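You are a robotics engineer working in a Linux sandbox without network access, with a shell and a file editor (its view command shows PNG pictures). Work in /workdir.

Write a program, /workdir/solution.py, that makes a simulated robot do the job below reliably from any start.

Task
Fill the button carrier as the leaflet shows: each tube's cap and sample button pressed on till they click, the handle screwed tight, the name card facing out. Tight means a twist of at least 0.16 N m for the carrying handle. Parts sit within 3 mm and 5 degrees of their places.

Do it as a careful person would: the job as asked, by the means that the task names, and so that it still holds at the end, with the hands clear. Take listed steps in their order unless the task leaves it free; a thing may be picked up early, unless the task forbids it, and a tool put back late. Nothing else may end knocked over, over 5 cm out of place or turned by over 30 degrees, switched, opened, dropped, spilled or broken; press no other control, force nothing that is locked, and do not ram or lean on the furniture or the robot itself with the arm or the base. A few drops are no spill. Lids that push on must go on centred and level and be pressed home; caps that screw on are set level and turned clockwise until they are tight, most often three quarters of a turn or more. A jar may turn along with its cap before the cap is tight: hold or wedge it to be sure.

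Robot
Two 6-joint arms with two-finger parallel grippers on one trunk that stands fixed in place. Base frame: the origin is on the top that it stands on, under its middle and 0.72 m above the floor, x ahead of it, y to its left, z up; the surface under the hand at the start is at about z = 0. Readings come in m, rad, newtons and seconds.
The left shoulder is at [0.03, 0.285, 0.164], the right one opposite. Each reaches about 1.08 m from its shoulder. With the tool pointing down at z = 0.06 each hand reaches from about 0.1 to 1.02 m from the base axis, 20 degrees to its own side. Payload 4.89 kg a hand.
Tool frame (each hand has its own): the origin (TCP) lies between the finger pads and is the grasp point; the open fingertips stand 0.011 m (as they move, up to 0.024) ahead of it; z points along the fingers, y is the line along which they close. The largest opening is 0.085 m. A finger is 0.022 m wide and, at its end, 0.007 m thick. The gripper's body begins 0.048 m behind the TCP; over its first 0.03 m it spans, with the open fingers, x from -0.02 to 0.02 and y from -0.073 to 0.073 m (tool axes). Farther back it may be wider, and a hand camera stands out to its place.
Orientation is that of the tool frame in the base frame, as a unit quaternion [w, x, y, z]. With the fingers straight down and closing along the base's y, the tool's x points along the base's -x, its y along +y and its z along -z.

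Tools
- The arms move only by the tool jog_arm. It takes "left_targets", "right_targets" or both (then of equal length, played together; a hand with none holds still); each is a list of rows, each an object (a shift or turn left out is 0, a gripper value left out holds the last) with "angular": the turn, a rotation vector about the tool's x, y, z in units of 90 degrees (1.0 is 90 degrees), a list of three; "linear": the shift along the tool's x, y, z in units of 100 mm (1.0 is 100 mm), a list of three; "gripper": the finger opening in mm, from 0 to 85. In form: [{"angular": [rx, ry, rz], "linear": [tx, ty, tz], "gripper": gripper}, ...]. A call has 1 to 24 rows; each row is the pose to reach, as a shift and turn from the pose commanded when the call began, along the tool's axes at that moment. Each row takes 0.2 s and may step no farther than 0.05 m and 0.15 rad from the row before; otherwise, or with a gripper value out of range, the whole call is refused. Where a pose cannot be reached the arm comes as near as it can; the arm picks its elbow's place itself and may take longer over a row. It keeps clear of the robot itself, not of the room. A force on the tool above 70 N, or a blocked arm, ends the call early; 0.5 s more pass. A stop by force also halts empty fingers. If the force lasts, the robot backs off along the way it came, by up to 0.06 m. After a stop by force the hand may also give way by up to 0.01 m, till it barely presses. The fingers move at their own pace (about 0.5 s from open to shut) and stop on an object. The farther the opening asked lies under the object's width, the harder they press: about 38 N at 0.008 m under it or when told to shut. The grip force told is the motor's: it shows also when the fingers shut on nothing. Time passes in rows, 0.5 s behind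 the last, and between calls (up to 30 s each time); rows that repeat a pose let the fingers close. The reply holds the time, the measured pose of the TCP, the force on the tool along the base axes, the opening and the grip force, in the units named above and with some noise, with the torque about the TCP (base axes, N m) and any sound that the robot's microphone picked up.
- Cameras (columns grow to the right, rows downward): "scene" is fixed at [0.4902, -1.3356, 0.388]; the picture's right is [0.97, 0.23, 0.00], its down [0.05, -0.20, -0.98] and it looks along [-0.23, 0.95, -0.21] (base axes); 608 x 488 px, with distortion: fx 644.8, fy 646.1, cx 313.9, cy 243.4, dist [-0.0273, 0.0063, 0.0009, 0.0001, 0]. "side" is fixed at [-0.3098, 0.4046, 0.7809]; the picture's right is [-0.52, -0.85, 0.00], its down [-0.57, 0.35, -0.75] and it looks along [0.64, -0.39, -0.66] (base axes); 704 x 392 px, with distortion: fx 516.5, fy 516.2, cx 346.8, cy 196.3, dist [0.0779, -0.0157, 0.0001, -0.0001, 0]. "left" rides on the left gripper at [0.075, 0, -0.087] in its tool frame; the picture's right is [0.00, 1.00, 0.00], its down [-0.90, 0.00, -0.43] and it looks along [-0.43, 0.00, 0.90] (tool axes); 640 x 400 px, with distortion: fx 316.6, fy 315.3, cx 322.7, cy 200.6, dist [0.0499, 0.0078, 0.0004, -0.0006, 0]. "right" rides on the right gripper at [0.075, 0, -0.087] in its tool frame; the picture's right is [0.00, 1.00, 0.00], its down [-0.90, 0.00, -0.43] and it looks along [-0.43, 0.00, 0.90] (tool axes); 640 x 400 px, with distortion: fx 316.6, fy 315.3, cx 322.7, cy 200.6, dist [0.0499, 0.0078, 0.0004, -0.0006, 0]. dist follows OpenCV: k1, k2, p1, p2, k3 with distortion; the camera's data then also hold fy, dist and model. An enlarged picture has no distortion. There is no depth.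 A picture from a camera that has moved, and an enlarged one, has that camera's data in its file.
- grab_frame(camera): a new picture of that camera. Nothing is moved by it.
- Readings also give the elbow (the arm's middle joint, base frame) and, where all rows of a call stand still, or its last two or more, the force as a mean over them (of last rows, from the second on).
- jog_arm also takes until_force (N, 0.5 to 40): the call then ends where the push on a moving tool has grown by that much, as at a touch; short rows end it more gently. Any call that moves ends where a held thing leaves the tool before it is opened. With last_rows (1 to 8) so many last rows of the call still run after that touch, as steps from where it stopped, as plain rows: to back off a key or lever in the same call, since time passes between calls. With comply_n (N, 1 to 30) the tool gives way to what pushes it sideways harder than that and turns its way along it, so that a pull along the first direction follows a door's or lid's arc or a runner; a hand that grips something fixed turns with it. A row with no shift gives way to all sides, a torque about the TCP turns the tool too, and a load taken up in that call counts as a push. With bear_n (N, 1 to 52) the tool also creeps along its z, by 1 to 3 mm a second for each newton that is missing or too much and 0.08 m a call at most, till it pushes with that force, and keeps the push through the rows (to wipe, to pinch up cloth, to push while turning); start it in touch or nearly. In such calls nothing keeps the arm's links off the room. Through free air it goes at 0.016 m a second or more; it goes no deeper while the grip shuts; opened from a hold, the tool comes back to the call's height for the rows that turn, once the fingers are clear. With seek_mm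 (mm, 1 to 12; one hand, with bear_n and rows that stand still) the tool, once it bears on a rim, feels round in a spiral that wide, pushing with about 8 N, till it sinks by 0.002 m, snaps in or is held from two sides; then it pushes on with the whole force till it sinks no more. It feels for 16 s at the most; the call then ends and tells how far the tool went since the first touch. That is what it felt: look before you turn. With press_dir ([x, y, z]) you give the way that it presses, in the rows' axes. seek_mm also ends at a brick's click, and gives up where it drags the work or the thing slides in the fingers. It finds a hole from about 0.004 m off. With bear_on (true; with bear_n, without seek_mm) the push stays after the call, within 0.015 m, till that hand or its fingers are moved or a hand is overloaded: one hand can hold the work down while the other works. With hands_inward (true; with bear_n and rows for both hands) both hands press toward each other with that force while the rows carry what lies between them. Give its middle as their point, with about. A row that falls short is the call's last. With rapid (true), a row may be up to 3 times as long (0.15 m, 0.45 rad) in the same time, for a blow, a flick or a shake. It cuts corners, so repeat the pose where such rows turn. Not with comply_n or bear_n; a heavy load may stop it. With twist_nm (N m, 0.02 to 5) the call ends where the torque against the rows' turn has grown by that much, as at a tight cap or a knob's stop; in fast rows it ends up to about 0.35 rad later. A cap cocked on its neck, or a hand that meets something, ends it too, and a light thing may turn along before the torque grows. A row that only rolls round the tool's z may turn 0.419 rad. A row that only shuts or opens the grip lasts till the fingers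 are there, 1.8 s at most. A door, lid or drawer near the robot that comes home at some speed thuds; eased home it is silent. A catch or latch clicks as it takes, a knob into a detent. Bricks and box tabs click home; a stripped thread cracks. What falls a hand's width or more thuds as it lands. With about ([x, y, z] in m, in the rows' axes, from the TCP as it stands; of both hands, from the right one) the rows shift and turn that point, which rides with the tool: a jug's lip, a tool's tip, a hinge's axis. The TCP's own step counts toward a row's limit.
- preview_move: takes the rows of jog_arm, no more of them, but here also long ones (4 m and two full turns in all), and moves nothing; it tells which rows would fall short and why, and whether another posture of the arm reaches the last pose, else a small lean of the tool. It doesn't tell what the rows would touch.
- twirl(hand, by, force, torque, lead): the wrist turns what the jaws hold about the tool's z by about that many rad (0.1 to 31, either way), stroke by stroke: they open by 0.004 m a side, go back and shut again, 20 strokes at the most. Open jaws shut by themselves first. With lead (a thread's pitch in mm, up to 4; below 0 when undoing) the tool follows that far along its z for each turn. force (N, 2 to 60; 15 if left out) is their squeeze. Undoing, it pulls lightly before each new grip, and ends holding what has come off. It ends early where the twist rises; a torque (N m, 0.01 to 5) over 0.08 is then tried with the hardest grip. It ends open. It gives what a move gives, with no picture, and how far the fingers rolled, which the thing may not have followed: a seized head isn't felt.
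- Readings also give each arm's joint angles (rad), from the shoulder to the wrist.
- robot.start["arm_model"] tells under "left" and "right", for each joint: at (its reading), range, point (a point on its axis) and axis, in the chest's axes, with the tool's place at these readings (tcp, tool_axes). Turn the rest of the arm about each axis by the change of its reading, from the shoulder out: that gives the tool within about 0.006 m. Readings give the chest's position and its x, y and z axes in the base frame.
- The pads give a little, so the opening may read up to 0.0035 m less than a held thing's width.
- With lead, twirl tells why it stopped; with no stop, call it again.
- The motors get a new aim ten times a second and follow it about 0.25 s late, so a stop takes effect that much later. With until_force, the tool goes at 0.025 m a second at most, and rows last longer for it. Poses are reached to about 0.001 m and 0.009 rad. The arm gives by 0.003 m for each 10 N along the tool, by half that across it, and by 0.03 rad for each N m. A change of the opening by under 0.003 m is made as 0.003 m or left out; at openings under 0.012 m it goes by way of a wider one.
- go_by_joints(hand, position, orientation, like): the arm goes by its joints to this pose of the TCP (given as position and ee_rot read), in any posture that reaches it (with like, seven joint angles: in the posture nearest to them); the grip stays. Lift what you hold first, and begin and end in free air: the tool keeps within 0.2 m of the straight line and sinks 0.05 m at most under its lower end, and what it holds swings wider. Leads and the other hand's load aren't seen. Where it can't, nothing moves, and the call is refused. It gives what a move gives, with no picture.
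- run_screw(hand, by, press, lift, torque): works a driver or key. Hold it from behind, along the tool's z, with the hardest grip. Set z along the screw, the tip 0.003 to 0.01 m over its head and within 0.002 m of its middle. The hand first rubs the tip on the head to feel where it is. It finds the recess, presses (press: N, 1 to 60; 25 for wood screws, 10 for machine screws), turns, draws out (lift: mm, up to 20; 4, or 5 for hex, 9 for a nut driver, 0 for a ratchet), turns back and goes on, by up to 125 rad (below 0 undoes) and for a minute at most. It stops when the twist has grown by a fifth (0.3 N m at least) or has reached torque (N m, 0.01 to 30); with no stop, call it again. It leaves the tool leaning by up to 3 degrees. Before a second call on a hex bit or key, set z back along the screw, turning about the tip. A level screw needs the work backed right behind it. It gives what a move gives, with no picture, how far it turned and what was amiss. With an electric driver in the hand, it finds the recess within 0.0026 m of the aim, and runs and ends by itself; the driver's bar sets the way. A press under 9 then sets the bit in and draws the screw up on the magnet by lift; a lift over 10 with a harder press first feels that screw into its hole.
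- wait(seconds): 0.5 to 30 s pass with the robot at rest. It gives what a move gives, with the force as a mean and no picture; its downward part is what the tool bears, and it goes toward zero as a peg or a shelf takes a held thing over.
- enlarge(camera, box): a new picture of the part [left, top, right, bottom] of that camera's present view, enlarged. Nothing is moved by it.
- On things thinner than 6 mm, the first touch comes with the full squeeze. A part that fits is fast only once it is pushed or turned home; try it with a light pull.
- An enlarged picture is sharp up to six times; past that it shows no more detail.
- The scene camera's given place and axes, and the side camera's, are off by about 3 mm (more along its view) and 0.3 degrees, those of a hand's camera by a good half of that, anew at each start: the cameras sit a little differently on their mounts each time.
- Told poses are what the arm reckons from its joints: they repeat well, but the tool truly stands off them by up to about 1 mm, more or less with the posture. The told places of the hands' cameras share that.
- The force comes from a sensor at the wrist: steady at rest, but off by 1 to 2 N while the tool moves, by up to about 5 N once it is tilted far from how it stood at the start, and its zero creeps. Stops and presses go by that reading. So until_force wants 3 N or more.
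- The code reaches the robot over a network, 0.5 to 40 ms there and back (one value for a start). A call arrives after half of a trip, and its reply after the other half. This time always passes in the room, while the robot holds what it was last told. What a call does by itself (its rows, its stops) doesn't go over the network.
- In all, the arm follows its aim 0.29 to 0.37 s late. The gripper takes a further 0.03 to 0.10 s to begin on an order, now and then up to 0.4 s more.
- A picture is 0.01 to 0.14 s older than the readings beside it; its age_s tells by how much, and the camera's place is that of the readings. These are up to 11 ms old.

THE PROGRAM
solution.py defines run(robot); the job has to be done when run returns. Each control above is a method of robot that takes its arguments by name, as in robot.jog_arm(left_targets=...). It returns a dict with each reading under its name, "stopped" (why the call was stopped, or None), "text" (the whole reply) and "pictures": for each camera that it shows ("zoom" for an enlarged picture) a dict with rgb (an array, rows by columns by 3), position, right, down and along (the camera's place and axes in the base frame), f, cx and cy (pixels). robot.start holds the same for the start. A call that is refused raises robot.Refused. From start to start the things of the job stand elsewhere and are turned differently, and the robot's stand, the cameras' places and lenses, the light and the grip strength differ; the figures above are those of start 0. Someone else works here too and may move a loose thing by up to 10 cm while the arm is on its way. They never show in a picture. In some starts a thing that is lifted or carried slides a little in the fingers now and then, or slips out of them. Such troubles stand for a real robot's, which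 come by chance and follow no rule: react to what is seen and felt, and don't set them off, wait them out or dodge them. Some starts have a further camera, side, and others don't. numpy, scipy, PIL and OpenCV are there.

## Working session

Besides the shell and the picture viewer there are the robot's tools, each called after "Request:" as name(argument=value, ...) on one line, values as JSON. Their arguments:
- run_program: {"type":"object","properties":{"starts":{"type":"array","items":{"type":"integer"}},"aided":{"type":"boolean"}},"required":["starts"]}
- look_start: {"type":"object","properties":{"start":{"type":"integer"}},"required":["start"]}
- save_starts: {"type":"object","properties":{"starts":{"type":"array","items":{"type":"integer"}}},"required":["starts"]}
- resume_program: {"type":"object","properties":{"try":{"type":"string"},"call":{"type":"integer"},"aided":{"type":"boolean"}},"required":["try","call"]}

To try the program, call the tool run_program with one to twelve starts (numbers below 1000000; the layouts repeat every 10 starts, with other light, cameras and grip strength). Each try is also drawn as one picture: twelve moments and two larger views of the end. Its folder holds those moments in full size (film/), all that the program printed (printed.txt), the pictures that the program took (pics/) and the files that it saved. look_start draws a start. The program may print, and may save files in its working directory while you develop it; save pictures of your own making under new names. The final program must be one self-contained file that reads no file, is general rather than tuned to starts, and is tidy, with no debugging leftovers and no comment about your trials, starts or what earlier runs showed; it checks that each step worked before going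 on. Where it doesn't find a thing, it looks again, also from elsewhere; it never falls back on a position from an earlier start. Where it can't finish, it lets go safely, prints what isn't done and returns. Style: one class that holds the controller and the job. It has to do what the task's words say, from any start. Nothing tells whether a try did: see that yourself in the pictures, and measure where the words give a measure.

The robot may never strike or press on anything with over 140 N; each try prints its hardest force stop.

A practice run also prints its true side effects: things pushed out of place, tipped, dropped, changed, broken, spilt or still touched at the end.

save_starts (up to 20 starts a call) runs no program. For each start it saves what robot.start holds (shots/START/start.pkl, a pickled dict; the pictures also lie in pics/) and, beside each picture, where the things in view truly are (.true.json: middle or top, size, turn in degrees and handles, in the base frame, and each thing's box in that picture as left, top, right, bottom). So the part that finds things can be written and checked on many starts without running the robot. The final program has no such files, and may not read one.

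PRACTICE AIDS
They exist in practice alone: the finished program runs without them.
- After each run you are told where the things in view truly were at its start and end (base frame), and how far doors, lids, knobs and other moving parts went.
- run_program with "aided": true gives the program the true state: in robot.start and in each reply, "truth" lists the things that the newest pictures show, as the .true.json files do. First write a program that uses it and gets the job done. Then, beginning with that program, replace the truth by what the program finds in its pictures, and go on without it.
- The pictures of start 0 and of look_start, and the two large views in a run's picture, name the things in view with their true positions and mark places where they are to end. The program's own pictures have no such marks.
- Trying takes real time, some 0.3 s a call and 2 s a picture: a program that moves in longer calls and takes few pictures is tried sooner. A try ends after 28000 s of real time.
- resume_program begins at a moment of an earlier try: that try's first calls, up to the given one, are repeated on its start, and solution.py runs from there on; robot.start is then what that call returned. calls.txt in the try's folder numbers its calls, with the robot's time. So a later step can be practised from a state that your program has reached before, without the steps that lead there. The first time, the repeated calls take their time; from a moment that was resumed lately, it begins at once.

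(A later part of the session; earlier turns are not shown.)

```bash
cd /workdir && cat src/50_motion.py
```

```text
# ---------------------------------------------------------------- the controller and the job

class CarrierJob:
    def __init__(self, robot):
        self.robot = robot
        self.state = robot.start
        self.random = np.random.default_rng(0)
        self.things = {}
        self.parts = {(kind, colour): SimpleNamespace(kind=kind, colour=colour, name=f"{colour or ''} {kind}".strip(), top=None,
                                                      axes=np.eye(3), home=None, face=-1, not_at=[], doubted=False,
                                                      fallen=False, placed=False, done=False)
                      for kind in HOLD for colour in (COLOURS if kind in COLOURED else [None])}
        self.carrier = None
        self.layout = None
        self.clicked = False
        self.wall = 0.58
        self.floor = 0.17
        self.held = {hand: None for hand in HANDS}
        self.barred = {hand: [] for hand in HANDS}
        self.gains = {hand: np.ones(3) for hand in HANDS}
        self.correction = {hand: np.zeros(6) for hand in HANDS}
        self.cameras = {}
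        for hand in HANDS:
            view, (tcp, axes) = make_view(robot.start["pictures"][hand]), self.pose(hand)
            view.eye, view.axes = (view.eye - tcp) @ axes, axes.T @ view.axes
            self.cameras[hand] = view

    # -- readings

    def call(self, control, **arguments):
        reply = getattr(self.robot, control)(**arguments)
        if "left_position" in reply:
            self.state = reply
        self.clicked |= any(sound in str(reply.get("heard")) for sound in ("snap", "click"))
        return reply

    def pose(self, hand):
        w, x, y, z = self.state[hand + "_ee_rot"]
        return np.array(self.state[hand + "_position"]), Rotation.from_quat([x, y, z, w]).as_matrix()

    def joints(self, hand):
        return np.delete(self.state[hand + "_joint angles"], 2)

    def width(self, hand):
        return self.state[hand + "_grip_width"]

    def force(self, hand):
        return np.array(self.state[hand + "_ft_force"])

    # -- keeping clear

    def obstacles(self, ignore=()):
        return [s for name, solids in self.things.items() if name not in ignore for s in solids]

    def shoulder_room(self, hand, swings):
        """The least room that the shoulder has on its way from here to each of these angles."""
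        now = self.joints(hand)[0]
        steps = now + np.arange(-120, 121) * 0.04
        centres, radii = link_balls(forward(hand, np.c_[steps, np.zeros((len(steps), 5))])[2][1:2], 0.02)
        room = (distance_to(centres, self.obstacles(["leaflet"])) - radii).min(1) - 0.002
        room = np.where(room >= room[120] - 0.001, np.maximum(room, 0.001), room)
        return np.interp(swings, steps, np.r_[np.minimum.accumulate(room[120::-1])[:0:-1], np.minimum.accumulate(room[120:])])

    def spare(self, hand, q, width=None, loaded=True, ignore=(), others=None):
        """For rows of joint angles: the room left beyond the least that has to be kept.

        There is a row of results for each posture of the other arm in others, if that is given.
        """
        q = np.atleast_2d(q)
        postures = [self.joints(OTHER[hand])] if others is None else others
        result = np.full((len(postures), len(q)), -1.0)
        good = joints_allowed(np.nan_to_num(q, nan=9))
        if good.any():
            tcp, axes, links = forward(hand, q[good])
            load = self.held[hand].balls if loaded and self.held[hand] else np.empty((0, 4))
            balls = np.vstack([load, gripper_balls(self.width(hand) if width is None else width)])
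            tool = tcp[:, None] + balls[:, :3] @ axes.transpose(0, 2, 1)
            arm, arm_radii = link_balls(links[2:])
            wrist, wrist_radii = link_balls(links[5:])
            body, radii = np.concatenate([tool, arm], 1), np.r_[balls[:, 3], arm_radii + 0.002]
            front, front_radii = np.concatenate([tool, wrist], 1), np.r_[balls[:, 3], wrist_radii]
            gaps = [distance_to(body, self.obstacles(ignore)) - radii - 0.002,
                    distance_to(body, POST) - radii - 0.006 * (np.arange(len(radii)) >= len(load)),
                    distance_to(front, FEET) - front_radii,
                    self.wall - body[..., 1] - radii - 0.012,
                    4 * (front[..., 2] - front_radii - self.floor),
                    link_distance(tool, links[4]) - balls[:, 3] - 0.03]
            gaps += [link_distance(front, link) - front_radii - keep for link, keep in zip(links, (0.03, 0.038, 0.037))]
            own = np.min([g.min(1) for g in gaps], 0)
            for row, posture in zip(result, postures):
                row[good] = np.minimum(own, (distance_to(body, arm_solids(OTHER[hand], posture)) - radii).min(1) - 0.026)
            result[:, good] = np.where(self.shoulder_room(hand, q[good, 0]) > 0, result[:, good], -1)
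        return result[0] if others is None else result

    def route(self, hand, goal, keep):
        """Joint angles from here to goal with clear straight stretches between them, or None."""
        ends = np.array([self.joints(hand), goal])
        at_ends = self.spare(hand, ends)
        if at_ends[1] < 0:
            return None

        def clear(a, b):
            q = np.linspace(a, b, int(np.abs(b - a) @ LEVER / 0.015) + 2)
            away = np.abs(q[:, None] - ends) @ LEVER
            return np.all(self.spare(hand, q) >= np.minimum(keep, (at_ends - 0.001 + 0.05 * away).min(1)))

        if clear(*ends):
            return ends
        tcp, axes, _ = forward(hand, ends)
        outward = unit((tcp - FOOT * MIRROR[hand]) * [1, 1, 0])
        near = np.vstack([inverse(hand, tcp + up * Z + out * outward - back * axes[:, :, 2], axes)
                          for up in (0.0, 0.05, 0.1, 0.2) for out, back in ((0, 0), (0.05, 0), (0.12, 0), (0, 0.06))])
        loose = self.random.uniform([ends[:, 0].min() - 0.5, -0.8, 0.6, 0, 0, 0], [ends[:, 0].max() + 0.5, 0.6, 2.3, 0, 0, 0], (300, 6))
        mix = ends[0] + self.random.random((len(loose), 1)) * (ends[1] - ends[0])
        loose[:, 3] = loose[:, 1] + loose[:, 2] - (mix[:, 1] + mix[:, 2] - mix[:, 3])
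        loose[:, 4:] = mix[:, 4:]
        near, loose = near[self.spare(hand, near) > keep / 2], loose[self.spare(hand, loose) > keep + 0.01]
        nodes = np.vstack([ends, near, loose[:40]])
        cost = norm((nodes[:, None] - nodes) * LEVER, axis=-1) + 0.05
        checked = set()
        for _ in range(200):
            length, before = dijkstra(cost, indices=0, return_predecessors=True)
            if not np.isfinite(length[1]):
                return None
            path = [1]
            while path[0] != 0:
                path.insert(0, before[path[0]])
            for a, b in zip(path, path[1:]):
                if (a, b) not in checked and not clear(nodes[a], nodes[b]):
                    cost[a, b] = cost[b, a] = 0
                    break
                checked.add((a, b))
            else:
                return nodes[path]
        return None

    def low_way(self, hand, goal, up):
        """Poses that lift the held part just clear and bring it to goal low over bare table, where a fall does least harm."""
        now, (tcp, tool), load, cell = self.joints(hand), self.pose(hand), self.held[hand].balls, 0.012
        rises = tcp + np.arange(0.006, LIFT, 0.002)[:, None] * up
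        start, end = rises[np.argmax(self.spare(hand, inverse(hand, rises, tool)) > 0.004)], forward(hand, goal)[0][0]
        length, ahead = norm((end - start)[:2]), unit((end - start) * [1, 1, 0] + 1e-6 * X)
        angle = np.abs(goal - now).sum() + 1e-6
        count = int(max(length / cell, angle / 0.25)) + 1
        steps = np.arange(-7, count + 8)
        share = np.clip(steps / count, 0, 1)
        heights = np.sort(np.r_[start[2] + LEVELS, end[2]])
        points = (at(start, 0) + (share * length + (steps - share * count) * cell)[:, None, None, None] * ahead
                  + cell * np.arange(-10, 11)[:, None, None] * np.cross(Z, ahead) + heights[:, None] * Z)
        axes = forward(hand, now + share[:, None] * (goal - now))[1]
        room = np.array([self.spare(hand, inverse(hand, layer.reshape(-1, 3), a)).reshape(layer.shape[:2]) for layer, a in zip(points, axes)])
        first, last = (7, 10, np.searchsorted(heights, start[2])), (7 + count, 10, np.searchsorted(heights, end[2]))
        keep = np.minimum(0.005, np.min([max(room[c], 0) - 0.001 + 0.1 * norm(points - points[c], axis=-1) for c in (first, last)], 0))
        fall = points[..., 2] + (load[:, :3] @ axes[:, 2].T - load[:, 3:]).min(0)[:, None, None]
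        crowd = np.exp(-distance_to(points[:, :, :1] * [1, 1, 0], self.obstacles() + POST + FEET) / 0.03)
        risk = 1 + 50 * fall * (1 + 2 * crowd) + 1500 * np.maximum(0.015 - room, 0)
        cells = cheapest_way(points, np.where((room > keep) & (fall > 0.004), risk, np.inf), first, last)
        if cells is None:
            return None
        turned = np.r_[0, np.cumsum(Rotation.from_matrix(axes[1:] @ axes[:-1].transpose(0, 2, 1)).magnitude() + 1e-9)]
        rows = paced(np.vstack([np.r_[tcp, 0], np.c_[points[cells], turned[cells[0]]]]))
        axes = forward(hand, now + np.interp(rows[:, 3], turned, share)[:, None] * (goal - now))[1]
        return list(zip(rows[:, :3], axes))

    def parking(self, hand):
        """Where this arm is and where else it can wait."""
        return np.vstack([self.joints(hand), PARKED[self.spare(hand, PARKED, others=[PARKED[1]])[0] > 0.015]])

    # -- moving

    def jog(self, hand, poses, opening=None, **options):
        """One jog through poses given in the base frame; False if it is stopped or falls short."""
        tcp, axes = self.pose(hand)
        rows = [{"linear": (10 * (p - tcp) @ axes).tolist(),
                 "angular": (Rotation.from_matrix(axes.T @ r).as_rotvec() * 2 / np.pi).tolist()} for p, r in poses]
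        if opening is not None:
            rows = [dict(row, gripper=1000 * opening) for row in rows]
        reply = self.call("jog_arm", **{hand + "_targets": rows}, **options)
        if "out of reach" in reply["text"] and norm(self.pose(hand)[0] - poses[-1][0]) > 0.002:
            self.barred[hand].append(self.joints(hand))
            return False
        return not reply["stopped"]

    def follow(self, hand, poses, opening=None, **options):
        return all(self.jog(hand, poses[first:first + 22], opening, **options) for first in range(0, len(poses), 22))

    def slide(self, hand, goal, goal_axes=None, step=0.025, **options):
        """A straight move of the tool."""
        tcp, axes = self.pose(hand)
        spin = np.zeros(3) if goal_axes is None else Rotation.from_matrix(goal_axes @ axes.T).as_rotvec()
        count = int(1.5 * max(norm(goal - tcp) / step, norm(spin) / 0.12)) + 1
        poses = [(tcp + t * (goal - tcp), turn(spin, t) @ axes) for t in eased(count)]
        return self.follow(hand, poses + poses[-1:], **options)

    def set_fingers(self, hand, opening):
        self.call("jog_arm", **{hand + "_targets": [{"gripper": 1000 * opening}] * 2})
        return self.width(hand)

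    def travel(self, hand, path, opening=None):
        """Moves along a route."""
        rows = []
        for a, b in zip(path, path[1:]):
            tcp, axes, _ = forward(hand, np.linspace(a, b, 21))
            spin = Rotation.from_matrix(axes[1:] @ axes[:-1].transpose(0, 2, 1)).magnitude()
            count = int(30 * max(norm(np.diff(tcp, axis=0), axis=1).max() / 0.042, spin.max() / 0.125)) + 1
            rows += [a + t * (b - a) for t in eased(count)] + [b]
        tcp, axes, _ = forward(hand, np.array(rows))
        return self.follow(hand, list(zip(tcp, axes)), opening) and norm(self.pose(hand)[0] - tcp[-1]) < 0.01

    def go(self, hand, goal):
        for keep in (0.015, 0.004):
            path = self.route(hand, goal, keep)
            if path is not None:
                return self.travel(hand, path)
        return False

    def make_way(self, hand, q, **model):
        """Moves the other arm aside, if need be, so that this one has room in all these postures."""
        other = OTHER[hand]
        places = self.parking(other)
        room = np.minimum(self.spare(hand, q, others=places, **model).min(1), 0.05)
        gap = [(distance_to(link_balls(forward(hand, q)[2][4:])[0], arm_solids(other, place))).min() for place in places]
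        merit = room + 0.1 * np.minimum(gap, 0.22) - 0.002 * np.abs(places - places[0]) @ LEVER
        for i in np.argsort(-merit):
            if room[i] < 0:
                break
            if i == 0 or self.go(other, places[i]):
                return True
        return False

    # -- looking

    def snap(self, hand, box=None):
        if box is None:
            picture = self.call("grab_frame", camera=hand)["pictures"][hand]
        else:
            picture = self.call("enlarge", camera=hand, box=box)["pictures"]["zoom"]
        return corrected(make_view(picture, self.gains[hand]), self.correction[hand])

    def snap_at(self, hand, point, radius):
        """An enlarged picture of what lies within radius of the point."""
        tcp, axes = self.pose(hand)
        camera, point = self.cameras[hand], (point - tcp) @ axes
        size = np.array(camera.rgb.shape[1::-1])
        depth = (point - camera.eye) @ camera.axes[:, 2]
        half = size / size[1] * np.clip(camera.lens[0, 0] * radius / depth, size[1] / 10, size[1] / 2)
        middle = np.clip(project(camera, point), half, size - half)
        return self.snap(hand, [int(round(v)) for v in np.r_[middle - half, middle + half]])

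    def look_at(self, hand, target, distance, facing=-Z, spread=0.03, ignore=()):
        """Brings the hand's camera to where nothing hides the target; False if there is no such place."""
        axes = np.array([pointing_down(yaw, tilt) for yaw in np.radians(np.arange(0, 360, 15))
                         for tilt in np.radians(np.arange(-25, 60, 10))])
        sight = axes @ SIGHT
        eyes = target - distance * sight
        q = inverse(hand, eyes - axes @ CAMERA_AT, axes)
        spare = self.spare(hand, q)
        cost = 2 * norm(sight - facing, axis=1) + 0.5 * norm((q - self.joints(hand)) * LEVER, axis=1) + 10 * np.maximum(0.04 - spare, 0)
        corners = target + spread * np.array([X, -X, Y, -Y])
        lines = eyes[:, None, None] + np.linspace(0.05, 0.9, 20)[:, None, None] * (corners - eyes[:, None, None])
        cost += 1.5 * (distance_to(lines, self.obstacles(ignore)).min(1) <= 0).mean(1)
        tried = 0
        for i in sorted(np.flatnonzero(spare > 0.012), key=lambda i: cost[i]):
            blinds = arm_solids(hand, q[i])[:7] + arm_solids(OTHER[hand], self.joints(OTHER[hand])) + POST
            if distance_to(lines[i], blinds).min() > 0.001:
                if self.go(hand, q[i]):
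                    return True
                tried += 1
                if tried == 3:
                    break
        return False

    def stand_at(self, hand, eye, yaw, tilt):
        """Brings the hand's camera to this place; the angles are the tool's, in degrees."""
        axes = pointing_down(*np.radians([yaw, tilt]))
        q = inverse(hand, eye - axes @ CAMERA_AT, axes)[0]
        return self.spare(hand, q)[0] > 0.005 and self.go(hand, q)

    def calibrate(self, hand, shots):
        """Finds how the camera sits on its mount from pictures of the open fingers, given with the tool's poses."""
        def scene(shift):
            return [(corrected(view, np.r_[shift, 0, 0, 0]), finger_outline(*pose, 0.085)) for view, pose in shots]

        shift, share = fit_outlines(scene, np.zeros(3), black_edge, (0.005, 0.002, 0.0015))
        if share > 0.5:
            self.correction[hand][:3] += shift
        return share > 0.5
```

```bash
cd /workdir && sed -n 1,330p src/60_job.py
```

```text
    # -- what is where

    def note(self, part, top, axes=np.eye(3)):
        part.top, part.axes = top, axes
        self.things[part.name] = part_solids(part.kind, top, axes)

    def note_carrier(self, place):
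        self.carrier = place
        self.things["carrier"] = [solid(at(place, CARRIER_TOP / 2), np.r_[CARRIER_HALF, CARRIER_TOP / 2], axes=turn(Z, place[2]))]
        for part in self.parts.values():
            if part.placed:
                self.note(part, self.seat(part), turn(Z, place[2]))

    def seat(self, part):
        """Where the top of a part belongs."""
        offset = HOLES[self.layout.index(part.colour)] if part.colour else HOLDER * (part.kind == "card")
        return at(self.carrier, HOLD[part.kind].seated) + turn(Z, self.carrier[2]) @ offset

    def detect(self, part, view, near, half):
        """The pose in which the view shows a part that is still to be fitted, within half of near; or None."""
        if part.kind == "card":
            return find_card(view, near, half)
        tops = find_round(view, part.kind, part.colour, at(near, ROUND[part.kind].top), half)
        wrong = part.not_at + [p.top for p in self.parts.values() if p.kind != part.kind and p.top is not None]
        tops = [top for top in tops if all(norm((top - other)[:2]) > 0.015 for other in wrong)]
        if part.kind == "tube":
            index = list(COLOURS).index(part.colour)
            votes = [label_votes(view, top) for top in tops]
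            tops = [top for top, vote in zip(tops, votes) if vote[index] > max(0.35, np.delete(vote, index).max())]
        return (tops[0], np.eye(3)) if tops else None

    def take_in(self, view, parts):
        """Notes those of the parts that the view shows, and gives the others."""
        missing = []
        for part in parts:
            near, half = ZONES[part.kind] if part.top is None else (part.top, 0.13)
            pose = self.detect(part, view, near, half)
            if pose is None:
                missing.append(part)
            else:
                self.note(part, *pose)
                part.home, self.things[part.name + "'s stand"] = pose, stand_solids(part.kind, *pose)
        return missing

    def nearest_hands(self, point):
        return sorted(HANDS, key=lambda hand: norm(self.pose(hand)[0] - point) + bool(self.held[hand]))

    def views_of(self, target, distance=0.38):
        """Pictures of a place from one side after another."""
        for facing, hand in itertools.product((-Z - 0.2 * X, -Z + 0.4 * Y, -Z - 0.4 * Y, -Z - 0.6 * X), self.nearest_hands(target)):
            if self.look_at(hand, target, distance, unit(facing)):
                yield self.snap(hand)

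    def search(self, part):
        """Looks for a part round where it was last seen, and notes where its fellows are as well."""
        if not part.fallen:
            fellows = [p for p in self.parts.values()
                       if p.kind == part.kind and p.top is not None and not (p.placed or p.fallen or p is part)]
            for view in self.views_of(at(ZONES[part.kind][0] if part.top is None else part.top, 0.03)):
                self.take_in(view, fellows)
                if not self.take_in(view, [part]):
                    return
        if part.top is None or not (self.locate_card if part.kind == "card" else self.locate)(part):
            raise RuntimeError(f"the {part.name} is not to be seen")

    def close_views(self, part, point):
        """Enlarged pictures of where a part may lie, from three sides if there is room."""
        views, size = [], ROUND[part.kind].height
        for hand, axes in itertools.product(self.nearest_hands(point), YAWS[::8]):
            if len(views) < 3 and self.look_at(hand, point, 0.25 + 0.55 * size, unit(0.65 * axes[:, 0] - Z), 0.015, [part.name]):
                view = self.snap_at(hand, point, 0.05 + 0.7 * size)
                views += [view] * all(norm(view.eye - other.eye) > 0.07 for other in views)
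        return views

    def leads(self, part):
        """Points near which a fallen part may lie: under where it was last, then toward each unexplained patch of its colour."""
        yield at(part.top, 0.05)
        alike = [p.name for p in self.parts.values() if p.colour == part.colour and p is not part]
        known = [s for name in alike + ["leaflet"] + ["carrier"] * (part.kind == "handle") for s in self.things.get(name, [])] + FEET + POST
        known.append(solid(at(self.seat(self.parts["card", None]), 0.012), (0.007, 0.046, 0.012), axes=turn(Z, self.carrier[2])))
        for target in [at(part.top, 0.02)] * 3 + LOOKOUTS:
            for hand in self.nearest_hands(target):
                if self.look_at(hand, target, 0.42, unit(0.5 * turn(Z, 2 * np.pi * self.random.random()) @ X - Z)):
                    points = [ray[7] for ray in stray_rays(self.snap(hand), part)
                              if distance_to(ray, known).min() > 0.002 and distance_to(ray[0], [TABLE]) == 0]
                    yield from sorted(points, key=lambda point: norm(point - part.top))[:2]
                    break

    def locate(self, part):
        """Finds a round part that has fallen, wherever and however it lies; False if it can't."""
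        part.fallen, self.floor, tried = True, 0.13 + 0.4 * ROUND[part.kind].height, []
        taken = [s for p in self.parts.values() if p is not part for s in self.things.get(p.name, [])] + self.things["carrier"]
        try:
            for hand in HANDS:
                if self.pose(hand)[0][2] < self.floor + 0.03:
                    self.slide(hand, at(self.pose(hand)[0], self.floor + 0.03))
            for point in self.leads(part):
                if sum(norm((point - other)[:2]) < 0.03 for other in tried) > 1:
                    continue
                tried.append(point)
                for least in (0.25, 0.42):
                    views = self.close_views(part, point)
                    places = (grid_on(at(point, 0), 0.08, 0.004)[:, :, None] + HEIGHTS[:, None] * Z).reshape(-1, 3)
                    nests = [self.seat(part) + 0.003 * Z, part.home[0]]
                    top, axes, score = fit_fallen(views, part, places[distance_to(places, taken) > 0.003], nests) if len(views) > 2 else (point, DOWN, 0)
                    self.located = top, axes, score, len(views)
                    point = top - heart_depth(part.kind) * axes[:, 2]
                    if score < least or distance_to(point, taken) == 0:
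                        break
                else:
                    balls = part_balls(part.kind)
                    lowest = top[2] + (balls[:, :3] @ axes[2] - balls[:, 3]).min()
                    self.note(part, top - lowest * Z * (lowest < 0.003), axes)
                    return True
            return False
        finally:
            self.floor = 0.0

    def locate_card(self, part):
        """Sees whether the card has dropped into its holder or back into its stand."""
        part.fallen = False
        for pose, hand in itertools.product(((self.seat(part), turn(Z, self.carrier[2])), part.home), self.nearest_hands(part.top)):
            with contextlib.suppress(RuntimeError):
                self.note(part, *self.view_card(hand, *pose, (-1, 1))[0])
                return True
        return False

    def search_carrier(self, first=()):
        near = ZONES["carrier"][0] if self.carrier is None else at(self.carrier, 0)
        for view in itertools.chain(first, self.views_of(near)):
            place = find_carrier(view, near, 0.15)
            if place is not None:
                if self.carrier is not None:
                    place[2] = self.carrier[2] + wrap(2 * (place[2] - self.carrier[2])) / 2
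                return self.note_carrier(place)
        raise RuntimeError("the carrier is not to be seen")

    def tour(self, hand, posts):
        """Pictures from several posts, which also serve to calibrate the camera."""
        shots = [(self.snap(hand), self.pose(hand)) for eye, tilt in posts if self.stand_at(hand, np.array(eye), 0, tilt)]
        if not shots or not self.calibrate(hand, shots):
            raise RuntimeError(f"the {hand} camera doesn't show the fingers where they should be")
        self.gains[hand] = white_balance([view for view, _ in shots])
        for view, _ in shots:
            view.rgb *= self.gains[hand]
        return [corrected(view, self.correction[hand]) for view, _ in shots]

    def read_leaflet(self, views):
        for view in itertools.chain(views, self.views_of(ZONES["leaflet"][0], 0.48)):
            found = find_leaflet(view)
            if found is None:
                continue
            foot, axes = found
            sheet = solid(foot + LEAFLET_HALF[0] * axes[:, 0], LEAFLET_HALF, rounding=0.003, axes=axes)
            behind = solid(at(foot + 2 * LEAFLET_HALF[0] * axes[:, 0], 0.13), (0.015, LEAFLET_HALF[1], 0.13), axes=axes @ turn(Y, np.pi / 2 - LEAFLET_LEAN))
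            self.things["leaflet"] = [sheet, behind]
            self.layout = read_plan(view, foot + axes @ PLAN_AT, axes)
            if self.layout is None and self.look_at("right", foot + axes @ PLAN_AT, 0.4):
                self.layout = read_plan(self.snap_at("right", foot + axes @ PLAN_AT, 0.07), foot + axes @ PLAN_AT, axes)
            if self.layout:
                return
        raise RuntimeError("the leaflet can't be read")

    def survey(self):
        """Finds everything from well above it."""
        self.things["leaflet"] = [solid((0.52, -0.35, 0.12), (0.18, 0.35, 0.15))]
        self.slide("right", at(self.pose("right")[0], 0.36))
        views = self.tour("right", POSTS["right"])
        for kind in ("button", "cap", "handle", "card"):
            missing = [part for part in self.parts.values() if part.kind == kind]
            for view in views:
                missing = self.take_in(view, missing)
        self.read_leaflet(views[::-1])
        self.search_carrier(views)
        if self.parts["handle", None].top is None:
            self.search(self.parts["handle", None])
        views = self.tour("left", POSTS["left"])
        self.wall = max(self.wall, *map(find_wall, views))
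        missing = [part for part in self.parts.values() if part.top is None]
        for view in views:
            missing = self.take_in(view, missing)
        for part in missing:
            if part.top is None and part.kind != "card":
                self.search(part)
        self.floor = 0.0

    # -- picking up and carrying

    def goals(self, part):
        """The poses in which a part may be set in its place."""
        turns = [turn(Z, self.carrier[2] + np.pi * (part.face > 0))] if part.kind == "card" else YAWS
        return [(self.seat(part), axes) for axes in turns]

    def options(self, hand, grasp, poses, rises, width, ignore, least=0.0):
        """For each pose of a part: the arm's joint angles with the tool raised so, and what its lack of room costs."""
        tcp, axes = map(np.array, zip(*(tool_for(grasp, *pose) for pose in poses)))
        q = np.array([inverse(hand, tcp + rise, axes) for rise in rises])
        places = self.parking(OTHER[hand])
        room = self.spare(hand, q.reshape(-1, 6), width, False, ignore, places).reshape(len(places), len(rises), -1).min(1).max(0)
        usable = (room > least) & (np.abs(q[0] - q[-1]).max(1) < 1)
        for posture in self.barred[hand]:
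            usable &= (np.abs(q - posture) @ LEVER).min(0) > 0.06
        return q, np.where(usable, 60 * np.maximum(0.012 - room, 0), np.inf)

    def place_options(self, hand, grasp, part):
        hold = HOLD[part.kind]
        poses = self.goals(part)
        rises = np.linspace(0 * Z, (hold.hover - hold.seated) * Z, 4)
        below = [p.name for p in self.parts.values() if p.colour == part.colour and part.colour]
        q, cost = self.options(hand, grasp, poses, rises, hold.loose, [part.name] + below, -0.002 * (part.kind == "card"))
        return poses, q, cost

    def rest_options(self, hand, grasp, part):
        """The same for putting a part down: a button on the empty rack, whose wood is kind to its pin, others on the bare table."""
        if part.kind == "card":
            return ([part.home], *self.options(hand, grasp, [part.home], (0 * Z, LIFT * Z), HOLD["card"].loose, [part.name, "card's stand"], -0.002))
        if part.kind == "button":
            holes = [p.home[0] for p in self.parts.values() if p.kind == "tube"]
            spots = [at((a + b) / 2, RACK_TOP) for a, b in itertools.combinations(holes, 2) if 0.085 < norm(a - b) < 0.11]
        else:
            points = grid_on(0.28 * X, (0.18, 0.42), 0.03).reshape(-1, 3)
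            room = distance_to(points, self.obstacles([part.name]) + POST + FEET)
            spots = points[np.argsort(norm(points - part.top, axis=1) - 6 * np.minimum(room, 0.1))[:4]]
        balls, poses, ranks = part_balls(part.kind), [], []
        for (rank, rest), sign in itertools.product(enumerate(FALLEN[part.kind].rests), (1, -1)):
            lean = turn(Y, sign * np.radians(rest))
            offset = at(-(balls[:, :3] @ lean.T).mean(0), (balls[:, 3] - balls[:, :3] @ lean[2]).max())
            if (lean @ grasp.axes)[2, 2] < -0.3 and (sign > 0 or rest % 180):
                poses += [(spot + yaw @ offset, yaw @ lean) for spot in spots for yaw in YAWS[::2]]
                ranks += [rank] * (len(poses) - len(ranks))
        if not poses:
            return [None], np.full((1, 1, 6), np.nan), np.array([np.inf])
        q, cost = self.options(hand, grasp, poses, (0 * Z, LIFT * Z, 0.015 * Z), HOLD[part.kind].loose, [part.name], -0.002)
        return poses, q, cost + 2 * np.array(ranks)

    def best_plan(self, part, ways, targets):
        """Chooses the hand and the grasp that have the most room at both ends of the way; None if none has room."""
        starts = [(part.top, part.axes @ axes) for axes in (YAWS[:1] if part.kind == "card" else YAWS)]
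        best = SimpleNamespace(cost=np.inf)
        for grasp, hand in itertools.product(ways, HANDS):
            if best.cost < grasp.cost + 0.4 and hand == HANDS[0]:
                break
            ups = np.array([axes @ grasp.up if axes[2, 2] > 0.99 else Z for _, axes in starts])
            pick, pick_cost = self.options(hand, grasp, starts, np.linspace(0 * ups, LIFT * ups, 4), HOLD[part.kind].open, [part.name])
            pick_cost += [6 * abs(axes[2] @ grasp.axes[:, 1]) for _, axes in starts]
            if np.isfinite(pick_cost).any():
                _, place, place_cost = targets(hand, grasp, part)
                moves = 0.3 * np.abs(pick[-1][:, None] - place[-1]) @ LEVER + 0.15 * (np.abs(pick[-1] - self.joints(hand)) @ LEVER)[:, None]
                cost = np.nan_to_num(grasp.cost + pick_cost[:, None] + place_cost + moves, nan=np.inf, posinf=np.inf)
                i, k = np.unravel_index(cost.argmin(), cost.shape)
                if cost[i, k] < best.cost:
                    best = SimpleNamespace(cost=cost[i, k], hand=hand, grasp=grasp, spin=YAWS[i], up=ups[i], direct=targets == self.place_options,
                                           postures=np.vstack([place[-1, k], pick[:, i]]))
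        return best if best.cost < np.inf else None

    def plan(self, part):
        """How to bring a part to its place or, failing that, to where it lies better."""
        plan = self.best_plan(part, grasps(part.kind), self.place_options) or self.best_plan(part, makeshift_grasps(part), self.rest_options)
        if plan is None:
            raise RuntimeError(f"no hand has room for the {part.name}")
        return plan

    def spot(self, hand, part):
        """The exact pose of a part that is near the hand and near where it was noted; or None."""
        if part.kind == "card":
            # From here the card shows only edge on, so its earlier measure stands unless it has moved.
            pose = fit_card(self.snap_at(hand, part.top, 0.08), part.top, part.axes)
            return (part.top, part.axes) if pose and norm(pose[0] - part.top) < 0.004 else pose
        if part.fallen:
            top = refit_fallen(self.snap_at(hand, part.top - heart_depth(part.kind) * part.axes[:, 2], 0.05), part)
        else:
            view = self.snap_at(hand, part.top, 0.05)
            pose = self.detect(part, view, part.top, 0.025)
            top = pose and fit_round(view, part.kind, pose[0])
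        return None if top is None else (top, part.axes)

    def approach(self, part):
        """Brings a hand over a part, wherever that is by then."""
        for _ in range(5):
            plan = self.plan(part)
            hand, opening = plan.hand, HOLD[part.kind].open
            if abs(self.width(hand) - opening) > 0.003:
                self.set_fingers(hand, opening)
            if not (self.make_way(hand, plan.postures, ignore=[part.name]) and self.go(hand, plan.postures[-1])):
                self.barred[hand].append(plan.postures[-1])
                continue
            expected, pose = part.top, self.spot(hand, part)
            if pose is None:
                self.search(part)
                if norm(part.top - expected) < 0.006 and part.fallen:
                    return plan
                if norm(part.top - expected) < 0.006:
                    part.not_at += [part.top] * part.doubted
                    part.doubted = True
                continue
            self.note(part, *pose)
            if norm(part.top - expected) < 0.008:
                return plan
        raise RuntimeError(f"no hand gets to the {part.name}")

    def pick(self, part):
        """Takes a part and brings it near where the plan, which is given back, wants it."""
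        plan = self.approach(part)
        hand, hold, part_axes = plan.hand, HOLD[part.kind], part.axes @ plan.spin
        tcp, axes = tool_for(plan.grasp, part.top, part_axes)
        self.go(hand, plan.postures[-1])
        if self.slide(hand, tcp + 0.9 * LIFT * plan.up, axes):
            self.slide(hand, tcp, axes, step=0.008, until_force=6)
        if norm(self.pose(hand)[0] - tcp) > 0.003:
            self.slide(hand, tcp + LIFT * plan.up)
            self.barred[hand].append(plan.postures[1])
            raise RuntimeError(f"something is in the way of the fingers at the {part.name}")
        self.set_fingers(hand, max(hold.width - SQUEEZE, 0))
        tcp, axes = self.pose(hand)
        self.take_hold(hand, part, part.top - axes[:, 1] * ((part.top - tcp) @ axes[:, 1]), part_axes)
        del self.things[part.name]
        self.check_grip(hand)
        way = self.low_way(hand, plan.postures[0], plan.up)
        if way is None:
            self.slide(hand, tcp + LIFT * plan.up, step=0.012)
        else:
            self.follow(hand, way + way[-1:])
        self.check_grip(hand)
        return plan

    def take_hold(self, hand, part, top, part_axes):
        """Notes that the hand holds a part, which is in this pose now."""
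        tcp, axes = self.pose(hand)
        balls = part_balls(part.kind)
```

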